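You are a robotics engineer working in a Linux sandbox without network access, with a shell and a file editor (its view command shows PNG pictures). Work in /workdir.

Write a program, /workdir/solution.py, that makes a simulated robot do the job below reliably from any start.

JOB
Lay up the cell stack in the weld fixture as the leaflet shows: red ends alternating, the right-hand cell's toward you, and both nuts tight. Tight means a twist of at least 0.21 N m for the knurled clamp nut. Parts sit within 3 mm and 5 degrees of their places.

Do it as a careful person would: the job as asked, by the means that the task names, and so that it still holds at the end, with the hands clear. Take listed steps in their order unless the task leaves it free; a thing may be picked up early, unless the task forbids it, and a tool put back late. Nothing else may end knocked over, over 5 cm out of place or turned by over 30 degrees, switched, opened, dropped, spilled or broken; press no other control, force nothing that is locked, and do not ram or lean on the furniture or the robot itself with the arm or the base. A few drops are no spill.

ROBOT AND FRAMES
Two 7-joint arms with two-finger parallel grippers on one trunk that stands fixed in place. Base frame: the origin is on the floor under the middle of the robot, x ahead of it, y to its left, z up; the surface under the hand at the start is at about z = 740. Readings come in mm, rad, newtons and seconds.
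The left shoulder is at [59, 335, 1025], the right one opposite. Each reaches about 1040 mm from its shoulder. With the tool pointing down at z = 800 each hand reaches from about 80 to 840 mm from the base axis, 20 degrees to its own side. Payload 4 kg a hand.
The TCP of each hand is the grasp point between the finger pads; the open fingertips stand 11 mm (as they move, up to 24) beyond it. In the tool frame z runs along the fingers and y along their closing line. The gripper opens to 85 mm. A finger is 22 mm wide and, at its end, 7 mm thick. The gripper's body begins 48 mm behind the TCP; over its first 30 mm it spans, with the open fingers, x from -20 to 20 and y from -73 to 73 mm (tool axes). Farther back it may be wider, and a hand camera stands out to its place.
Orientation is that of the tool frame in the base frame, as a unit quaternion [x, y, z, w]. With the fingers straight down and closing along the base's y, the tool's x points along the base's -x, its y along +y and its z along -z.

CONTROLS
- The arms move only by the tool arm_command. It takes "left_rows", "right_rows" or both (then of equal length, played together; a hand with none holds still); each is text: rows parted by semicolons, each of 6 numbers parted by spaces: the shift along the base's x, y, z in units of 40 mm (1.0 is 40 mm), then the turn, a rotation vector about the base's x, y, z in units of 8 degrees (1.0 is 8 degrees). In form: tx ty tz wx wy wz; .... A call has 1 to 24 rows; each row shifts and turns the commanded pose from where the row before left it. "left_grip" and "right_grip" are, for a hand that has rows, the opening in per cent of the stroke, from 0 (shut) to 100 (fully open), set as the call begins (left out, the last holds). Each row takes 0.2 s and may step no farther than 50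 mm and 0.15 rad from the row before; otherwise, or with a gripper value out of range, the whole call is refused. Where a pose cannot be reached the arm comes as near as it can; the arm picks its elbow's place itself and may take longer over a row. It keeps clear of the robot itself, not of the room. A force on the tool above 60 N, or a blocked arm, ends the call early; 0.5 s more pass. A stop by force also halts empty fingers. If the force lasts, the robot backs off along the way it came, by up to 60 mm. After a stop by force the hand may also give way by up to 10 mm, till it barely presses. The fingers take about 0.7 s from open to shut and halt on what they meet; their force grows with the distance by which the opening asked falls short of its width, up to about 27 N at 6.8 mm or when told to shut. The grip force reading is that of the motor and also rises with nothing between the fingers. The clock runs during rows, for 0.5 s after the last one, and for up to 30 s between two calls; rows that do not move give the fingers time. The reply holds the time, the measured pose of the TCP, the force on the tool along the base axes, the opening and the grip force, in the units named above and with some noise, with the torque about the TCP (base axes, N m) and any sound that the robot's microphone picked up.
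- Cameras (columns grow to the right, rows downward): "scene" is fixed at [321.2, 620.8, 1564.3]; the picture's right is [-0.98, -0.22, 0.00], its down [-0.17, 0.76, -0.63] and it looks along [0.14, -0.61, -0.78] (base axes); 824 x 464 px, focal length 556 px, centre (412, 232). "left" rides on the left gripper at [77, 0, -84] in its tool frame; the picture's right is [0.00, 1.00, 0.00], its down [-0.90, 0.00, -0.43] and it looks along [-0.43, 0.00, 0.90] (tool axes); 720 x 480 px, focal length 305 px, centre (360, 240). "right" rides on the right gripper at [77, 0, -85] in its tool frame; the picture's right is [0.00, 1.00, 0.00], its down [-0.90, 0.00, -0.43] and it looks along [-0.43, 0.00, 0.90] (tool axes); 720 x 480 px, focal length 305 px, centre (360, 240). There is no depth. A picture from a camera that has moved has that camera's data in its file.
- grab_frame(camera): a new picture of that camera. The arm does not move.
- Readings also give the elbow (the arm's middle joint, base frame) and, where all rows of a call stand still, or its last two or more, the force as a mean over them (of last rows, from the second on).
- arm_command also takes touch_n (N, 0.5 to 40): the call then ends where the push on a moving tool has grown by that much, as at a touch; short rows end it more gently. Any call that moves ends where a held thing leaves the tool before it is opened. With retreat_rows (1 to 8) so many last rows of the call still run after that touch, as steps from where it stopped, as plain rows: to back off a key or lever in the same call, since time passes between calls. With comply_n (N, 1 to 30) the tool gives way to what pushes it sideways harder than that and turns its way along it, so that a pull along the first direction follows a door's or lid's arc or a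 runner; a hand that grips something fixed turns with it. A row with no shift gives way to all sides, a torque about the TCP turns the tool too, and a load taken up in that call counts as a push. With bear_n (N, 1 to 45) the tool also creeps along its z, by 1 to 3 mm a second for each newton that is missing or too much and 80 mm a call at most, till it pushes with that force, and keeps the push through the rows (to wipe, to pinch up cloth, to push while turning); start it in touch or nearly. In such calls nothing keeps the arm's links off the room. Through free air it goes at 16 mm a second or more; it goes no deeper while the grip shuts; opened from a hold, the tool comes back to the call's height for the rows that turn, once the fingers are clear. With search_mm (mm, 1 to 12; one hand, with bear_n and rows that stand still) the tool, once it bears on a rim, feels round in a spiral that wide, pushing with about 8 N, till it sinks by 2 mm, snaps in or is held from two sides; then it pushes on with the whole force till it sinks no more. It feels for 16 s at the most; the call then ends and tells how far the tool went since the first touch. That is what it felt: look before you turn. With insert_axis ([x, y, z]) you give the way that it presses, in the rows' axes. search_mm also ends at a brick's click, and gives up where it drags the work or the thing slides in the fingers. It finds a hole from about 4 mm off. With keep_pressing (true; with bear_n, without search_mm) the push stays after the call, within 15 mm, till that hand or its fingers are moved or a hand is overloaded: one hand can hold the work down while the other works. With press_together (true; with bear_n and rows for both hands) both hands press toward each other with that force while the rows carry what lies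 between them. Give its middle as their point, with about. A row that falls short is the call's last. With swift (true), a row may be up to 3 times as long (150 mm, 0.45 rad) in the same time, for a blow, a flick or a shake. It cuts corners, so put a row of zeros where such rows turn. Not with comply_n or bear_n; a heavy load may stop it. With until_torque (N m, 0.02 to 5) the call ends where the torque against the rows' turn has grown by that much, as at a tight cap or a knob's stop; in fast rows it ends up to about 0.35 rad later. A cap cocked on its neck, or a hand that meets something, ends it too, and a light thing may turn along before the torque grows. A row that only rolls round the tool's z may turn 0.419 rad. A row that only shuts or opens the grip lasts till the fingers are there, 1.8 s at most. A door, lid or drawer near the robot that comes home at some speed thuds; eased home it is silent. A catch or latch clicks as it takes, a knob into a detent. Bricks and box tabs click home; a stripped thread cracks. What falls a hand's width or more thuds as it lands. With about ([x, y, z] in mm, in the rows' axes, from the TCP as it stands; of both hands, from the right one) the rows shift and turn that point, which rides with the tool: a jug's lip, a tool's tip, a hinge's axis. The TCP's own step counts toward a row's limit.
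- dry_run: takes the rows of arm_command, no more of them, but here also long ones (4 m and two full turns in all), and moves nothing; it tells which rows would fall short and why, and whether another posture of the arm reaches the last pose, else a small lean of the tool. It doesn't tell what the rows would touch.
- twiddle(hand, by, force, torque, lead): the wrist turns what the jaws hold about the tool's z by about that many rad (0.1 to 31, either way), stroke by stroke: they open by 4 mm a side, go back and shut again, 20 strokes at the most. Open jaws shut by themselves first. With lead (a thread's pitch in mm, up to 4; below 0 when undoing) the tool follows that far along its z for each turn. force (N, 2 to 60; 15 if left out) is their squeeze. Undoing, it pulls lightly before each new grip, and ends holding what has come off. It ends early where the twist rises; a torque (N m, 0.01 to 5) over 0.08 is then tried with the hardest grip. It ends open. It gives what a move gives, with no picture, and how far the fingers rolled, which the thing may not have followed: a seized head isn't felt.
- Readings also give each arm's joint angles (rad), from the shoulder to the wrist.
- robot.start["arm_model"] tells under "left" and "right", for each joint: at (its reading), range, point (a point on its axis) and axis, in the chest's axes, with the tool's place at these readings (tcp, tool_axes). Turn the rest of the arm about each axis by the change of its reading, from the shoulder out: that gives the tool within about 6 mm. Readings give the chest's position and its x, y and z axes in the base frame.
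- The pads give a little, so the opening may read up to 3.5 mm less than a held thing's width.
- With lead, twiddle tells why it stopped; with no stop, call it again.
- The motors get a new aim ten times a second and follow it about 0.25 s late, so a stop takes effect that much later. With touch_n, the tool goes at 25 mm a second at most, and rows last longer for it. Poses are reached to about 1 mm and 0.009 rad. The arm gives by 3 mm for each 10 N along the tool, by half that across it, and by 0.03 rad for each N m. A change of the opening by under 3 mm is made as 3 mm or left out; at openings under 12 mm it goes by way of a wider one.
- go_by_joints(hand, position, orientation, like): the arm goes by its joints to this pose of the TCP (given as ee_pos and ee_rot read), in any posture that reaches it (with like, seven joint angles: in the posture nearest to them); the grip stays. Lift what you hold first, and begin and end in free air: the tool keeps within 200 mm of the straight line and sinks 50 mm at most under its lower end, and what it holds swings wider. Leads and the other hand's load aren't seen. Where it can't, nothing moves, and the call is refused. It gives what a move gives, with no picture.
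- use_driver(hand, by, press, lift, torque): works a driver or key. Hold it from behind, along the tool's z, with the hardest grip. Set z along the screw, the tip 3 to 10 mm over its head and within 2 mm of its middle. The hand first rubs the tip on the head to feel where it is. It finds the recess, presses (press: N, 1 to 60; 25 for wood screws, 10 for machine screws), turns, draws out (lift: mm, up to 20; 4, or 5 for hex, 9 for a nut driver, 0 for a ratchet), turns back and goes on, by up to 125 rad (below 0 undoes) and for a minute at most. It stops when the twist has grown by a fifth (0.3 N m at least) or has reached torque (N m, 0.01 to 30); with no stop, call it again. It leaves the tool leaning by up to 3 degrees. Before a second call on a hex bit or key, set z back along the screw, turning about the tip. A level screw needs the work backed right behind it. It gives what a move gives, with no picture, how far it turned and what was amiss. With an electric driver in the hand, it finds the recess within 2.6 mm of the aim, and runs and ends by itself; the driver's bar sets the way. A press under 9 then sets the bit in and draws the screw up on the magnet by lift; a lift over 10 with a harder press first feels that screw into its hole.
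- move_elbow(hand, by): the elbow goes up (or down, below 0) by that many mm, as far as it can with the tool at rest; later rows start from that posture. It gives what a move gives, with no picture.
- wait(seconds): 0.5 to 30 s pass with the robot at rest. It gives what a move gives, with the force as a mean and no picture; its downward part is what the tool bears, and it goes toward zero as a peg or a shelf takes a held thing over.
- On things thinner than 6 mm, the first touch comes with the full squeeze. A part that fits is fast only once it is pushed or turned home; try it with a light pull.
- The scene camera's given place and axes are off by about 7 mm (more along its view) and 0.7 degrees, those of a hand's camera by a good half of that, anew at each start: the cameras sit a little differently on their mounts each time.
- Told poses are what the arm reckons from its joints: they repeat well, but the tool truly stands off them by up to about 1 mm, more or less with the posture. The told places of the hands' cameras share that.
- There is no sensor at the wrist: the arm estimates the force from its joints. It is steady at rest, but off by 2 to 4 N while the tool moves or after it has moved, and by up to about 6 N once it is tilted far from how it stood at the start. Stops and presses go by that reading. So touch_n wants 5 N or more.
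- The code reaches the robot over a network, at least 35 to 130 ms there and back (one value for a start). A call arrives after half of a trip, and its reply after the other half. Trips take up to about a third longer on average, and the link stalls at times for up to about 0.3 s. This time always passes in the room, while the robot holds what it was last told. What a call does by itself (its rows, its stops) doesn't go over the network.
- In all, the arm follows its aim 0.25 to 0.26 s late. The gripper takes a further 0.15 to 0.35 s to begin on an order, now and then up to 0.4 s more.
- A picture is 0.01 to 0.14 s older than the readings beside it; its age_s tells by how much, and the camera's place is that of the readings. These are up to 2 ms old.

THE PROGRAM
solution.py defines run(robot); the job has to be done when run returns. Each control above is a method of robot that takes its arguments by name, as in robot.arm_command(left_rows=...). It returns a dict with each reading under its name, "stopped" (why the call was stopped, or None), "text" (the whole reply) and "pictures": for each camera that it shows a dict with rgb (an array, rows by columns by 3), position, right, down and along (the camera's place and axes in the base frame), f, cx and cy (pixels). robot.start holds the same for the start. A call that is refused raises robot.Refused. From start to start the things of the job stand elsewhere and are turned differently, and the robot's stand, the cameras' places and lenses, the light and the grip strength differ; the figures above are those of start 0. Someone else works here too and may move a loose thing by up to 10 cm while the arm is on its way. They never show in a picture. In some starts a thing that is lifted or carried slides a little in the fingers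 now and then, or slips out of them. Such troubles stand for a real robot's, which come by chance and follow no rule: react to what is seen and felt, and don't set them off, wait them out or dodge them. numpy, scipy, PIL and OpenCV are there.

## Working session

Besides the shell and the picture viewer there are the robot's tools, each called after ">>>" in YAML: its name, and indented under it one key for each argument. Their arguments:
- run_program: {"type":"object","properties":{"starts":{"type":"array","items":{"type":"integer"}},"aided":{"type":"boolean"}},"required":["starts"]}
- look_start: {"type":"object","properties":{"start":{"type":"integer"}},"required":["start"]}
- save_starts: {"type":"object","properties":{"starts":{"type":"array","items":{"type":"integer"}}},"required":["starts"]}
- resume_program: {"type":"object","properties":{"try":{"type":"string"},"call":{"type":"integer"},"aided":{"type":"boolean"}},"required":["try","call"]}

Start 0 reads:
t: 0.0
left_ee_pos: [496.2, 221.0, 1058.3]
left_ee_rot: [0.0, 1.0, 0.0, 0.0]
left_wrist_force: [0.0, 0.0, 0.0]
left_ft_torque: [0.0, 0.0, 0.0]
left_width: 85.1
left_finger_force: 0.1
left_joint angles: [-0.264, 0.447, -0.801, 1.384, 0.319, 1.442, 2.615]
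left_elbow: [230.0, 382.9, 1405.9]
right_ee_pos: [504.6, -201.4, 1042.2]
right_ee_rot: [0.0, 1.0, 0.0, 0.0]
right_wrist_force: [0.0, 0.0, 0.0]
right_ft_torque: [0.0, 0.0, 0.0]
right_width: 85.1
right_finger_force: 0.1
right_joint angles: [-0.209, 0.49, -0.798, 1.379, 0.349, 1.415, 2.56]
right_elbow: [247.9, -378.1, 1398.0]
chest position: [0.1, -0.0, 1024.8]
chest axes: [[1.0, 0.0, 0.0], [0.0, 1.0, 0.0], [0.0, 0.0, 1.0]]
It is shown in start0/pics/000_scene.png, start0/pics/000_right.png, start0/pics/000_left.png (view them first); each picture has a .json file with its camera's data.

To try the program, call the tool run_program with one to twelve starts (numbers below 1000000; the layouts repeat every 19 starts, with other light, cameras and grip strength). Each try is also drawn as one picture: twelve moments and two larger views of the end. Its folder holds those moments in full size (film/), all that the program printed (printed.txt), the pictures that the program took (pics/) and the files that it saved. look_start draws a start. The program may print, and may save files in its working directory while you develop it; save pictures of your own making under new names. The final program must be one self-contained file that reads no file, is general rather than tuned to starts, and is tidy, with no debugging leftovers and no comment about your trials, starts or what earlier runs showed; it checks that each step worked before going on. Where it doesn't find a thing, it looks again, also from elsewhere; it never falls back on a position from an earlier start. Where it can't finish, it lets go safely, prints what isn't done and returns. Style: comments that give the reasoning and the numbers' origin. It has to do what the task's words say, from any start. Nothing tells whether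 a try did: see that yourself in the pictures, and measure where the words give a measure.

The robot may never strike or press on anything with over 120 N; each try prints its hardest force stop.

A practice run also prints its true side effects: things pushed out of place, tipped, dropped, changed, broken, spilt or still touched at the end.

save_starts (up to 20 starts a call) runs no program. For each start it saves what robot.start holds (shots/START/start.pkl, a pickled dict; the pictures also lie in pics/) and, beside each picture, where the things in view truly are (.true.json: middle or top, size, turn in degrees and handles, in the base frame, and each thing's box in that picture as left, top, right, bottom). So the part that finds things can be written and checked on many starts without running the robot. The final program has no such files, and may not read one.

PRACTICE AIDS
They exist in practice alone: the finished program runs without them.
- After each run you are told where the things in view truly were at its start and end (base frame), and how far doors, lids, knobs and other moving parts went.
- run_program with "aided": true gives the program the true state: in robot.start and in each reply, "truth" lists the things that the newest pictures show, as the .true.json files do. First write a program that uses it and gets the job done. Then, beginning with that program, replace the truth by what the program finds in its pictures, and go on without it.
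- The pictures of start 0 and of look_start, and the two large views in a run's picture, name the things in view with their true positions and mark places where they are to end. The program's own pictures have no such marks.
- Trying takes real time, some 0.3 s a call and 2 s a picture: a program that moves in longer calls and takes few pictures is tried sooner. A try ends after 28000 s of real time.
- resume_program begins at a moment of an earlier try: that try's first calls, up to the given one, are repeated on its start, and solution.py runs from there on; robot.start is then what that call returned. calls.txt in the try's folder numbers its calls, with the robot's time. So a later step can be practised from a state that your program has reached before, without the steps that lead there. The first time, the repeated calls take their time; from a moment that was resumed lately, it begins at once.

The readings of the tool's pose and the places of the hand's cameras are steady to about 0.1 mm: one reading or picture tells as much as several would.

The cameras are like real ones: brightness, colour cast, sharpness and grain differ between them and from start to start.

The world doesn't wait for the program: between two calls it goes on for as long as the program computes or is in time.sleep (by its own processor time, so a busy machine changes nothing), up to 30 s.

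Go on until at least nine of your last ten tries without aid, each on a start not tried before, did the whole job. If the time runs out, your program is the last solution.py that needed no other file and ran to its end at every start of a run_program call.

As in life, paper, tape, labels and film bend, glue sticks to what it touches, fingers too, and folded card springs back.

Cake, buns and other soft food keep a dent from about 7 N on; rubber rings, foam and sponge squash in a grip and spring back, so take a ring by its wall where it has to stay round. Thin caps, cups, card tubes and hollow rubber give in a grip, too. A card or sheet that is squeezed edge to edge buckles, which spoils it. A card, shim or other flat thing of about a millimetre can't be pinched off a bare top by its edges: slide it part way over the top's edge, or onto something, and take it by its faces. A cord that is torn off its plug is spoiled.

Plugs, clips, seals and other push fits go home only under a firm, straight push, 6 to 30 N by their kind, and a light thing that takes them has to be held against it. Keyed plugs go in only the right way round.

```bash
cd /workdir; ls -laR . | head -50; for f in start0/pics/*.json; do echo $f; cat $f; echo; done
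```

```text
.:
total 16
drwxr-xr-x  4 agent agent 4096 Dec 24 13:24 .
drwxr-xr-x 22 root  root  4096 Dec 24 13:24 ..
drwxr-xr-x  2 agent agent 4096 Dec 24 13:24 pics
drwxr-xr-x  3 agent agent 4096 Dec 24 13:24 start0

./pics:
total 8
drwxr-xr-x 2 agent agent 4096 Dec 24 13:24 .
drwxr-xr-x 4 agent agent 4096 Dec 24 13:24 ..

./start0:
total 12
drwxr-xr-x 3 agent agent 4096 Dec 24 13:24 .
drwxr-xr-x 4 agent agent 4096 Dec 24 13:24 ..
drwxr-xr-x 2 agent agent 4096 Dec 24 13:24 pics

./start0/pics:
total 1476
drwxr-xr-x 2 agent agent   4096 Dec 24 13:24 .
drwxr-xr-x 3 agent agent   4096 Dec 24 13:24 ..
-rw-r--r-- 1 agent agent    194 Jan  1  1970 000_left.json
-rw-r--r-- 1 agent agent 491808 Jan  1  1970 000_left.png
-rw-r--r-- 1 agent agent    196 Jan  1  1970 000_right.json
-rw-r--r-- 1 agent agent 422899 Jan  1  1970 000_right.png
-rw-r--r-- 1 agent agent    196 Jan  1  1970 000_scene.json
-rw-r--r-- 1 agent agent 567102 Jan  1  1970 000_scene.png
start0/pics/000_left.json
{"position": [418.8, 221.2, 1143.1], "right": [-0.0003, 1.0, -0.0014], "down": [0.9017, 0.0009, 0.4324], "along": [0.4324, -0.001, -0.9017], "f": 305.1, "cx": 360.0, "cy": 240.0, "age_s": 0.054}
start0/pics/000_right.json
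{"position": [426.8, -201.0, 1125.5], "right": [-0.0013, 1.0, -0.0022], "down": [0.9021, 0.0021, 0.4315], "along": [0.4315, -0.0014, -0.9021], "f": 305.1, "cx": 360.0, "cy": 240.0, "age_s": 0.045}
start0/pics/000_scene.json
{"position": [321.2, 620.8, 1564.3], "right": [-0.9753, -0.2207, 0.0], "down": [-0.1715, 0.758, -0.6294], "along": [0.1389, -0.6138, -0.7771], "f": 556.0, "cx": 412.0, "cy": 232.0, "age_s": 0.022}
```

View /workdir/start0/pics/000_scene.png

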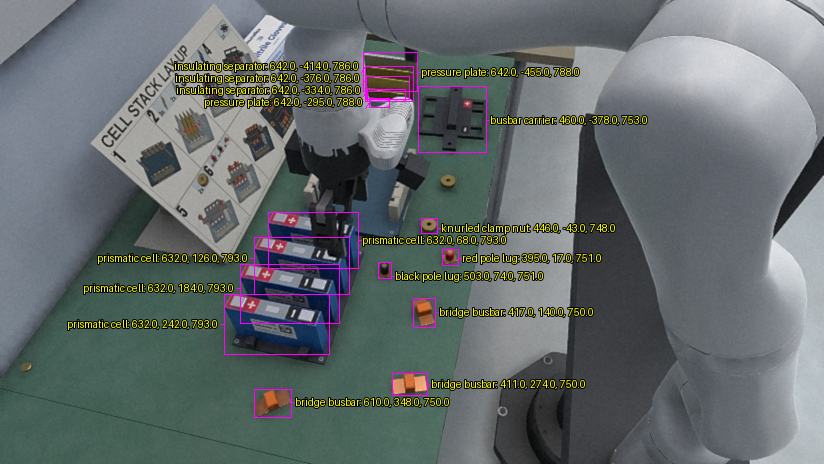

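View /workdir/start0/pics/000_right.png

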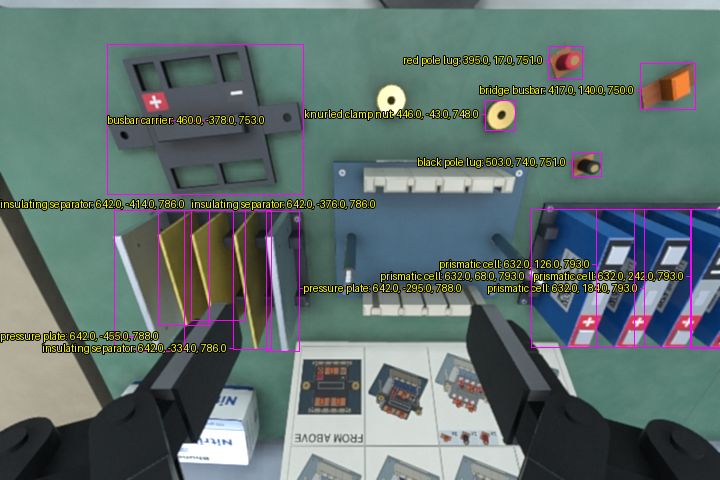

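View /workdir/start0/pics/000_left.png

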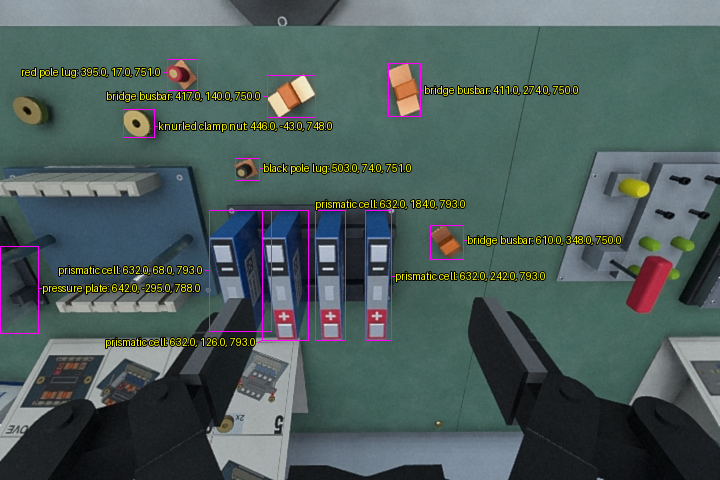

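>>> save_starts:
  starts: [0,1,2,3,4,5,6,7,8,9,10,11,12,13,14,15,16,17,18]

```text
shots/0: start.pkl, pics/000_scene.true.json, pics/000_right.true.json, pics/000_left.true.json
shots/1: start.pkl, pics/000_scene.true.json, pics/000_right.true.json, pics/000_left.true.json
shots/2: start.pkl, pics/000_scene.true.json, pics/000_right.true.json, pics/000_left.true.json
shots/3: start.pkl, pics/000_scene.true.json, pics/000_right.true.json, pics/000_left.true.json
shots/4: start.pkl, pics/000_scene.true.json, pics/000_right.true.json, pics/000_left.true.json
shots/5: start.pkl, pics/000_scene.true.json, pics/000_right.true.json, pics/000_left.true.json
shots/6: start.pkl, pics/000_scene.true.json, pics/000_right.true.json, pics/000_left.true.json
shots/7: start.pkl, pics/000_scene.true.json, pics/000_right.true.json, pics/000_left.true.json
shots/8: start.pkl, pics/000_scene.true.json, pics/000_right.true.json, pics/000_left.true.json
shots/9: start.pkl, pics/000_scene.true.json, pics/000_right.true.json, pics/000_left.true.json
shots/10: start.pkl, pics/000_scene.true.json, pics/000_right.true.json, pics/000_left.true.json
shots/11: start.pkl, pics/000_scene.true.json, pics/000_right.true.json, pics/000_left.true.json
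shots/12: start.pkl, pics/000_scene.true.json, pics/000_right.true.json, pics/000_left.true.json
shots/13: start.pkl, pics/000_scene.true.json, pics/000_right.true.json, pics/000_left.true.json
shots/14: start.pkl, pics/000_scene.true.json, pics/000_right.true.json, pics/000_left.true.json
shots/15: start.pkl, pics/000_scene.true.json, pics/000_right.true.json, pics/000_left.true.json
shots/16: start.pkl, pics/000_scene.true.json, pics/000_right.true.json, pics/000_left.true.json
shots/17: start.pkl, pics/000_scene.true.json, pics/000_right.true.json, pics/000_left.true.json
shots/18: start.pkl, pics/000_scene.true.json, pics/000_right.true.json, pics/000_left.true.json
```

```bash
cd /workdir; ls -R shots | head -40; ls pics | head; nproc; free -g; python3 -c "import cv2, scipy, numpy, PIL, sys; print(cv2.__version__, scipy.__version__, numpy.__version__, PIL.__version__, sys.version)"; pip list 2>/dev/null
```

```text
shots:
0
1
10
11
12
13
14
15
16
17
18
2
3
4
5
6
7
8
9

shots/0:
pics
start.pkl

shots/0/pics:
000_left.json
000_left.png
000_left.true.json
000_right.json
000_right.png
000_right.true.json
000_scene.json
000_scene.png
000_scene.true.json

shots/1:
pics
start.pkl

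2
               total        used        free      shared  buff/cache   available
Mem:               3           0           3           0           0           3
Swap:              0           0           0
4.12.0 1.16.1 2.3.5 12.3.0 3.13.15 (main, Aug  5 2026, 12:25:43) [GCC 15.3.0]
```

```bash
cd /workdir; for c in scene left right; do cat shots/0/pics/000_$c.true.json; echo; echo; done; python3 -c "
import pickle
d=pickle.load(open('shots/0/start.pkl','rb'))
for k,v in d.items():
    if k=='pictures':
        for c,p in v.items(): print(c,{kk:(vv if kk!='rgb' else vv.shape) for kk,vv in p.items()})
    else: print(k,v)
"
```

```text
{"time_s": 0.0, "things": [{"name": "prismatic cell", "centre": [632.0, 242.0, 793.0], "size": [26.0, 148.0, 95.0], "yaw": -90.0, "tilt": 0, "foot_top_z": [746.0, 841.0], "box": [224, 294, 329, 354]}, {"name": "prismatic cell", "centre": [632.0, 184.0, 793.0], "size": [26.0, 148.0, 95.0], "yaw": -90.0, "tilt": 0, "foot_top_z": [746.0, 841.0], "box": [240, 264, 339, 323]}, {"name": "prismatic cell", "centre": [632.0, 126.0, 793.0], "size": [26.0, 148.0, 95.0], "yaw": -90.0, "tilt": 0, "foot_top_z": [746.0, 841.0], "box": [254, 237, 349, 294]}, {"name": "prismatic cell", "centre": [632.0, 68.0, 793.0], "size": [26.0, 148.0, 95.0], "yaw": -90.0, "tilt": 0, "foot_top_z": [746.0, 841.0], "box": [268, 212, 358, 268]}, {"name": "pressure plate", "centre": [642.0, -295.0, 788.0], "size": [8.0, 160.0, 84.0], "yaw": -90.0, "tilt": 0, "foot_top_z": [746.0, 830.0], "box": [369, 98, 389, 107]}, {"name": "pressure plate", "centre": [642.0, -455.0, 788.0], "size": [8.0, 160.0, 84.0], "yaw": -90.0, "tilt": 0, "foot_top_z": [746.0, 830.0], "box": [363, 52, 417, 91]}, {"name": "insulating separator", "centre": [642.0, -334.0, 786.0], "size": [3.0, 160.0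, 80.0], "yaw": -90.0, "tilt": 2, "foot_top_z": [746.0, 826.0], "box": [367, 89, 405, 101]}, {"name": "insulating separator", "centre": [642.0, -376.0, 786.0], "size": [3.0, 160.0, 80.0], "yaw": -90.0, "tilt": 2, "foot_top_z": [746.0, 826.0], "box": [366, 76, 409, 99]}, {"name": "insulating separator", "centre": [642.0, -414.0, 786.0], "size": [3.0, 160.0, 80.0], "yaw": -90.0, "tilt": 2, "foot_top_z": [746.0, 826.0], "box": [365, 66, 413, 101]}, {"name": "busbar carrier", "centre": [460.0, -378.0, 753.0], "size": [220.0, 148.0, 26.0], "yaw": -84.0, "tilt": 0, "foot_top_z": [740.0, 766.0], "box": [418, 86, 486, 152]}, {"name": "bridge busbar", "centre": [610.0, 348.0, 750.0], "size": [52.0, 24.0, 20.0], "yaw": 39.0, "tilt": 0, "foot_top_z": [740.0, 760.0], "box": [254, 389, 291, 417]}, {"name": "bridge busbar", "centre": [417.0, 140.0, 750.0], "size": [52.0, 24.0, 20.0], "yaw": -61.0, "tilt": 0, "foot_top_z": [740.0, 760.0], "box": [413, 298, 435, 327]}, {"name": "bridge busbar", "centre": [411.0, 274.0, 750.0], "size": [52.0, 24.0, 20.0], "yaw": -160.0, "tilt": 0, "foot_top_z": [740.0, 760.0], "box": [392, 373, 427, 395]}, {"name": "black pole lug", "centre": [503.0, 74.0, 751.0], "size": [21.0, 24.0, 22.0], "yaw": 20.0, "tilt": 0, "foot_top_z": [740.0, 762.0], "box": [378, 262, 391, 278]}, {"name": "red pole lug", "centre": [395.0, 17.0, 751.0], "size": [21.0, 24.0, 22.0], "yaw": -57.0, "tilt": 0, "foot_top_z": [740.0, 762.0], "box": [442, 249, 458, 265]}, {"name": "knurled clamp nut", "centre": [446.0, -43.0, 748.0], "size": [30.0, 30.0, 16.0], "yaw": -20.0, "tilt": 0, "foot_top_z": [740.0, 756.0], "box": [421, 218, 437, 233]}]}

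{"time_s": 0.0, "things": [{"name": "prismatic cell", "centre": [632.0, 242.0, 793.0], "size": [26.0, 148.0, 95.0], "yaw": -90.0, "tilt": 0, "foot_top_z": [746.0, 841.0], "box": [365, 210, 391, 340]}, {"name": "prismatic cell", "centre": [632.0, 184.0, 793.0], "size": [26.0, 148.0, 95.0], "yaw": -90.0, "tilt": 0, "foot_top_z": [746.0, 841.0], "box": [315, 210, 345, 340]}, {"name": "prismatic cell", "centre": [632.0, 126.0, 793.0], "size": [26.0, 148.0, 95.0], "yaw": -90.0, "tilt": 0, "foot_top_z": [746.0, 841.0], "box": [262, 210, 308, 340]}, {"name": "prismatic cell", "centre": [632.0, 68.0, 793.0], "size": [26.0, 148.0, 95.0], "yaw": -90.0, "tilt": 0, "foot_top_z": [746.0, 841.0], "box": [209, 210, 271, 331]}, {"name": "pressure plate", "centre": [642.0, -295.0, 788.0], "size": [8.0, 160.0, 84.0], "yaw": -90.0, "tilt": 0, "foot_top_z": [746.0, 830.0], "box": [0, 246, 38, 333]}, {"name": "pressure plate", "centre": [642.0, -455.0, 788.0], "size": [8.0, 160.0, 84.0], "yaw": -90.0, "tilt": 0, "foot_top_z": [746.0, 830.0]}, {"name": "insulating separator", "centre": [642.0, -334.0, 786.0], "size": [3.0, 160.0, 80.0], "yaw": -90.0, "tilt": 2, "foot_top_z": [746.0, 826.0]}, {"name": "insulating separator", "centre": [642.0, -376.0, 786.0], "size": [3.0, 160.0, 80.0], "yaw": -90.0, "tilt": 2, "foot_top_z": [746.0, 826.0]}, {"name": "insulating separator", "centre": [642.0, -414.0, 786.0], "size": [3.0, 160.0, 80.0], "yaw": -90.0, "tilt": 2, "foot_top_z": [746.0, 826.0]}, {"name": "busbar carrier", "centre": [460.0, -378.0, 753.0], "size": [220.0, 148.0, 26.0], "yaw": -84.0, "tilt": 0, "foot_top_z": [740.0, 766.0]}, {"name": "bridge busbar", "centre": [610.0, 348.0, 750.0], "size": [52.0, 24.0, 20.0], "yaw": 39.0, "tilt": 0, "foot_top_z": [740.0, 760.0], "box": [430, 225, 463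, 259]}, {"name": "bridge busbar", "centre": [417.0, 140.0, 750.0], "size": [52.0, 24.0, 20.0], "yaw": -61.0, "tilt": 0, "foot_top_z": [740.0, 760.0], "box": [267, 75, 315, 117]}, {"name": "bridge busbar", "centre": [411.0, 274.0, 750.0], "size": [52.0, 24.0, 20.0], "yaw": -160.0, "tilt": 0, "foot_top_z": [740.0, 760.0], "box": [388, 63, 420, 116]}, {"name": "black pole lug", "centre": [503.0, 74.0, 751.0], "size": [21.0, 24.0, 22.0], "yaw": 20.0, "tilt": 0, "foot_top_z": [740.0, 762.0], "box": [235, 158, 259, 180]}, {"name": "red pole lug", "centre": [395.0, 17.0, 751.0], "size": [21.0, 24.0, 22.0], "yaw": -57.0, "tilt": 0, "foot_top_z": [740.0, 762.0], "box": [167, 59, 197, 90]}, {"name": "knurled clamp nut", "centre": [446.0, -43.0, 748.0], "size": [30.0, 30.0, 16.0], "yaw": -20.0, "tilt": 0, "foot_top_z": [740.0, 756.0], "box": [123, 109, 154, 137]}]}

{"time_s": 0.0, "things": [{"name": "prismatic cell", "centre": [632.0, 242.0, 793.0], "size": [26.0, 148.0, 95.0], "yaw": -90.0, "tilt": 0, "foot_top_z": [746.0, 841.0], "box": [690, 209, 720, 348]}, {"name": "prismatic cell", "centre": [632.0, 184.0, 793.0], "size": [26.0, 148.0, 95.0], "yaw": -90.0, "tilt": 0, "foot_top_z": [746.0, 841.0], "box": [644, 209, 720, 347]}, {"name": "prismatic cell", "centre": [632.0, 126.0, 793.0], "size": [26.0, 148.0, 95.0], "yaw": -90.0, "tilt": 0, "foot_top_z": [746.0, 841.0], "box": [596, 209, 691, 347]}, {"name": "prismatic cell", "centre": [632.0, 68.0, 793.0], "size": [26.0, 148.0, 95.0], "yaw": -90.0, "tilt": 0, "foot_top_z": [746.0, 841.0], "box": [531, 209, 634, 347]}, {"name": "pressure plate", "centre": [642.0, -295.0, 788.0], "size": [8.0, 160.0, 84.0], "yaw": -90.0, "tilt": 0, "foot_top_z": [746.0, 830.0], "box": [266, 211, 299, 351]}, {"name": "pressure plate", "centre":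 [642.0, -455.0, 788.0], "size": [8.0, 160.0, 84.0], "yaw": -90.0, "tilt": 0, "foot_top_z": [746.0, 830.0], "box": [114, 210, 184, 351]}, {"name": "insulating separator", "centre": [642.0, -334.0, 786.0], "size": [3.0, 160.0, 80.0], "yaw": -90.0, "tilt": 2, "foot_top_z": [746.0, 826.0], "box": [233, 210, 271, 349]}, {"name": "insulating separator", "centre": [642.0, -376.0, 786.0], "size": [3.0, 160.0, 80.0], "yaw": -90.0, "tilt": 2, "foot_top_z": [746.0, 826.0], "box": [191, 210, 245, 320]}, {"name": "insulating separator", "centre": [642.0, -414.0, 786.0], "size": [3.0, 160.0, 80.0], "yaw": -90.0, "tilt": 2, "foot_top_z": [746.0, 826.0], "box": [158, 210, 209, 325]}, {"name": "busbar carrier", "centre": [460.0, -378.0, 753.0], "size": [220.0, 148.0, 26.0], "yaw": -84.0, "tilt": 0, "foot_top_z": [740.0, 766.0], "box": [107, 44, 303, 194]}, {"name": "bridge busbar", "centre": [610.0, 348.0, 750.0], "size": [52.0, 24.0, 20.0], "yaw": 39.0, "tilt": 0, "foot_top_z": [740.0, 760.0]}, {"name": "bridge busbar", "centre": [417.0, 140.0, 750.0], "size": [52.0, 24.0, 20.0], "yaw": -61.0, "tilt": 0, "foot_top_z": [740.0, 760.0], "box": [640, 63, 695, 109]}, {"name": "bridge busbar", "centre": [411.0, 274.0, 750.0], "size": [52.0, 24.0, 20.0], "yaw": -160.0, "tilt": 0, "foot_top_z": [740.0, 760.0]}, {"name": "black pole lug", "centre": [503.0, 74.0, 751.0], "size": [21.0, 24.0, 22.0], "yaw": 20.0, "tilt": 0, "foot_top_z": [740.0, 762.0], "box": [572, 153, 601, 176]}, {"name": "red pole lug", "centre": [395.0, 17.0, 751.0], "size": [21.0, 24.0, 22.0], "yaw": -57.0, "tilt": 0, "foot_top_z": [740.0, 762.0], "box": [549, 46, 582, 79]}, {"name": "knurled clamp nut", "centre": [446.0, -43.0, 748.0], "size": [30.0, 30.0, 16.0], "yaw": -20.0, "tilt": 0, "foot_top_z": [740.0, 756.0], "box":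 [485, 100, 515, 130]}]}

stopped None
text t: 0.0
left_ee_pos: [496.2, 221.0, 1058.3]
left_ee_rot: [0.0, 1.0, 0.0, 0.0]
left_wrist_force: [0.0, 0.0, 0.0]
left_ft_torque: [0.0, 0.0, 0.0]
left_width: 85.1
left_finger_force: 0.1
left_joint angles: [-0.264, 0.447, -0.801, 1.384, 0.319, 1.442, 2.615]
left_elbow: [230.0, 382.9, 1405.9]
right_ee_pos: [504.6, -201.4, 1042.2]
right_ee_rot: [0.0, 1.0, 0.0, 0.0]
right_wrist_force: [0.0, 0.0, 0.0]
right_ft_torque: [0.0, 0.0, 0.0]
right_width: 85.1
right_finger_force: 0.1
right_joint angles: [-0.209, 0.49, -0.798, 1.379, 0.349, 1.415, 2.56]
right_elbow: [247.9, -378.1, 1398.0]
chest position: [0.1, -0.0, 1024.8]
chest axes: [[1.0, 0.0, 0.0], [0.0, 1.0, 0.0], [0.0, 0.0, 1.0]]
t 0.0
left_ee_pos [496.2, 221.0, 1058.3]
left_ee_rot [0.0, 1.0, 0.0, 0.0]
left_wrist_force [0.0, 0.0, 0.0]
left_ft_torque [0.0, 0.0, 0.0]
left_width 85.1
left_finger_force 0.1
left_joint angles [-0.264, 0.447, -0.801, 1.384, 0.319, 1.442, 2.615]
left_elbow [230.0, 382.9, 1405.9]
right_ee_pos [504.6, -201.4, 1042.2]
right_ee_rot [0.0, 1.0, 0.0, 0.0]
right_wrist_force [0.0, 0.0, 0.0]
right_ft_torque [0.0, 0.0, 0.0]
right_width 85.1
right_finger_force 0.1
right_joint angles [-0.209, 0.49, -0.798, 1.379, 0.349, 1.415, 2.56]
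right_elbow [247.9, -378.1, 1398.0]
chest position [0.1, -0.0, 1024.8]
chest axes [[1.0, 0.0, 0.0], [0.0, 1.0, 0.0], [0.0, 0.0, 1.0]]
scene {'position': array([ 321.2,  620.8, 1564.3]), 'right': array([-0.9753, -0.2207,  0.    ]), 'down': array([-0.1715,  0.758 , -0.6294]), 'along': array([ 0.1389, -0.6138, -0.7771]), 'f': 556.0, 'cx': 412.0, 'cy': 232.0, 'age_s': 0.022, 'rgb': (464, 824, 3)}
right {'position': array([ 426.8, -201. , 1125.5]), 'right': array([-0.0013,  1.    , -0.0022]), 'down': array([0.9021, 0.0021, 0.4315]), 'along': array([ 0.4315, -0.0014, -0.9021]), 'f': 305.1, 'cx': 360.0, 'cy': 240.0, 'age_s': 0.045, 'rgb': (480, 720, 3)}
left {'position': array([ 418.8,  221.2, 1143.1]), 'right': array([-3.0e-04,  1.0e+00, -1.4e-03]), 'down': array([9.017e-01, 9.000e-04, 4.324e-01]), 'along': array([ 0.4324, -0.001 , -0.9017]), 'f': 305.1, 'cx': 360.0, 'cy': 240.0, 'age_s': 0.054, 'rgb': (480, 720, 3)}
arm_model {'left': {'at': [-0.26407, 0.44698, -0.80076, 1.38457, 0.31887, 1.44094, 2.61485], 'range': [[-3.05433, 3.05433], [-2.19911, 2.19911], [-3.05433, 3.05433], [0.03491, 2.53073], [-3.05433, 3.05433], [-2.04204, 2.04204], [-3.05433, 3.05433]], 'point': [[60.0, 330.0, -128.4], [58.6, 335.2, 0.0], [144.7, 365.1, 189.7], [229.7, 383.4, 381.4], [405.5, 274.1, 356.5], [496.1, 221.0, 342.9], [496.2, 220.9, 175.4]], 'axis': [[0.0, 0.0, -1.0], [-0.261, 0.9653, 0.0], [0.4173, 0.1128, 0.9018], [0.4432, 0.841, -0.3103], [0.8569, -0.4991, -0.1288], [0.5034, 0.8641, 0.0006], [0.0008, 0.0002, -1.0]], 'slides': [False, False, False, False, False, False, False], 'tcp': [496.3, 220.9, 33.4], 'tool_axes': [[-1.0, 0.0008, -0.0008], [0.0008, 1.0, 0.0002], [0.0008, 0.0002, -1.0]]}, 'right': {'at': [-0.21031, 0.49026, -0.79849, 1.37951, 0.34889, 1.41529, 2.5604], 'range': [[-3.05433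, 3.05433], [-2.19911, 2.19911], [-3.05433, 3.05433], [0.03491, 2.53073], [-3.05433, 3.05433], [-2.04204, 2.04204], [-3.05433, 3.05433]], 'point': [[60.0, -330.0, -128.4], [58.9, -335.3, 0.0], [154.4, -362.2, 185.6], [248.3, -377.7, 373.3], [417.3, -259.3, 343.2], [504.7, -201.7, 326.8], [504.6, -201.6, 159.3]], 'axis': [[0.0, 0.0, 1.0], [0.2087, 0.978, 0.0], [-0.4605, 0.0983, -0.8822], [-0.4723, 0.8144, 0.3373], [-0.8254, -0.5429, 0.1549], [-0.5496, 0.8355, -0.0004], [-0.0001, 0.0004, 1.0]], 'slides': [False, False, False, False, False, False, False], 'tcp': [504.6, -201.6, 17.3], 'tool_axes': [[-1.0, -0.0006, -0.0001], [-0.0006, 1.0, -0.0004], [0.0001, -0.0004, -1.0]]}}
```

```bash
cd /workdir; mkdir -p v; python3 -c "
from PIL import Image
import numpy as np
for name,rng in (('a',range(0,6)),('b',range(6,12)),('c',range(12,19))):
    ims=[Image.open(f'shots/{i}/pics/000_scene.png') for i in rng]
    W=Image.new('RGB',(824*2,464*((len(ims)+1)//2)))
    for k,im in enumerate(ims): W.paste(im,((k%2)*824,(k//2)*464))
    W.save(f'v/scenes_{name}.png')
"
```

```text
(no output)
```

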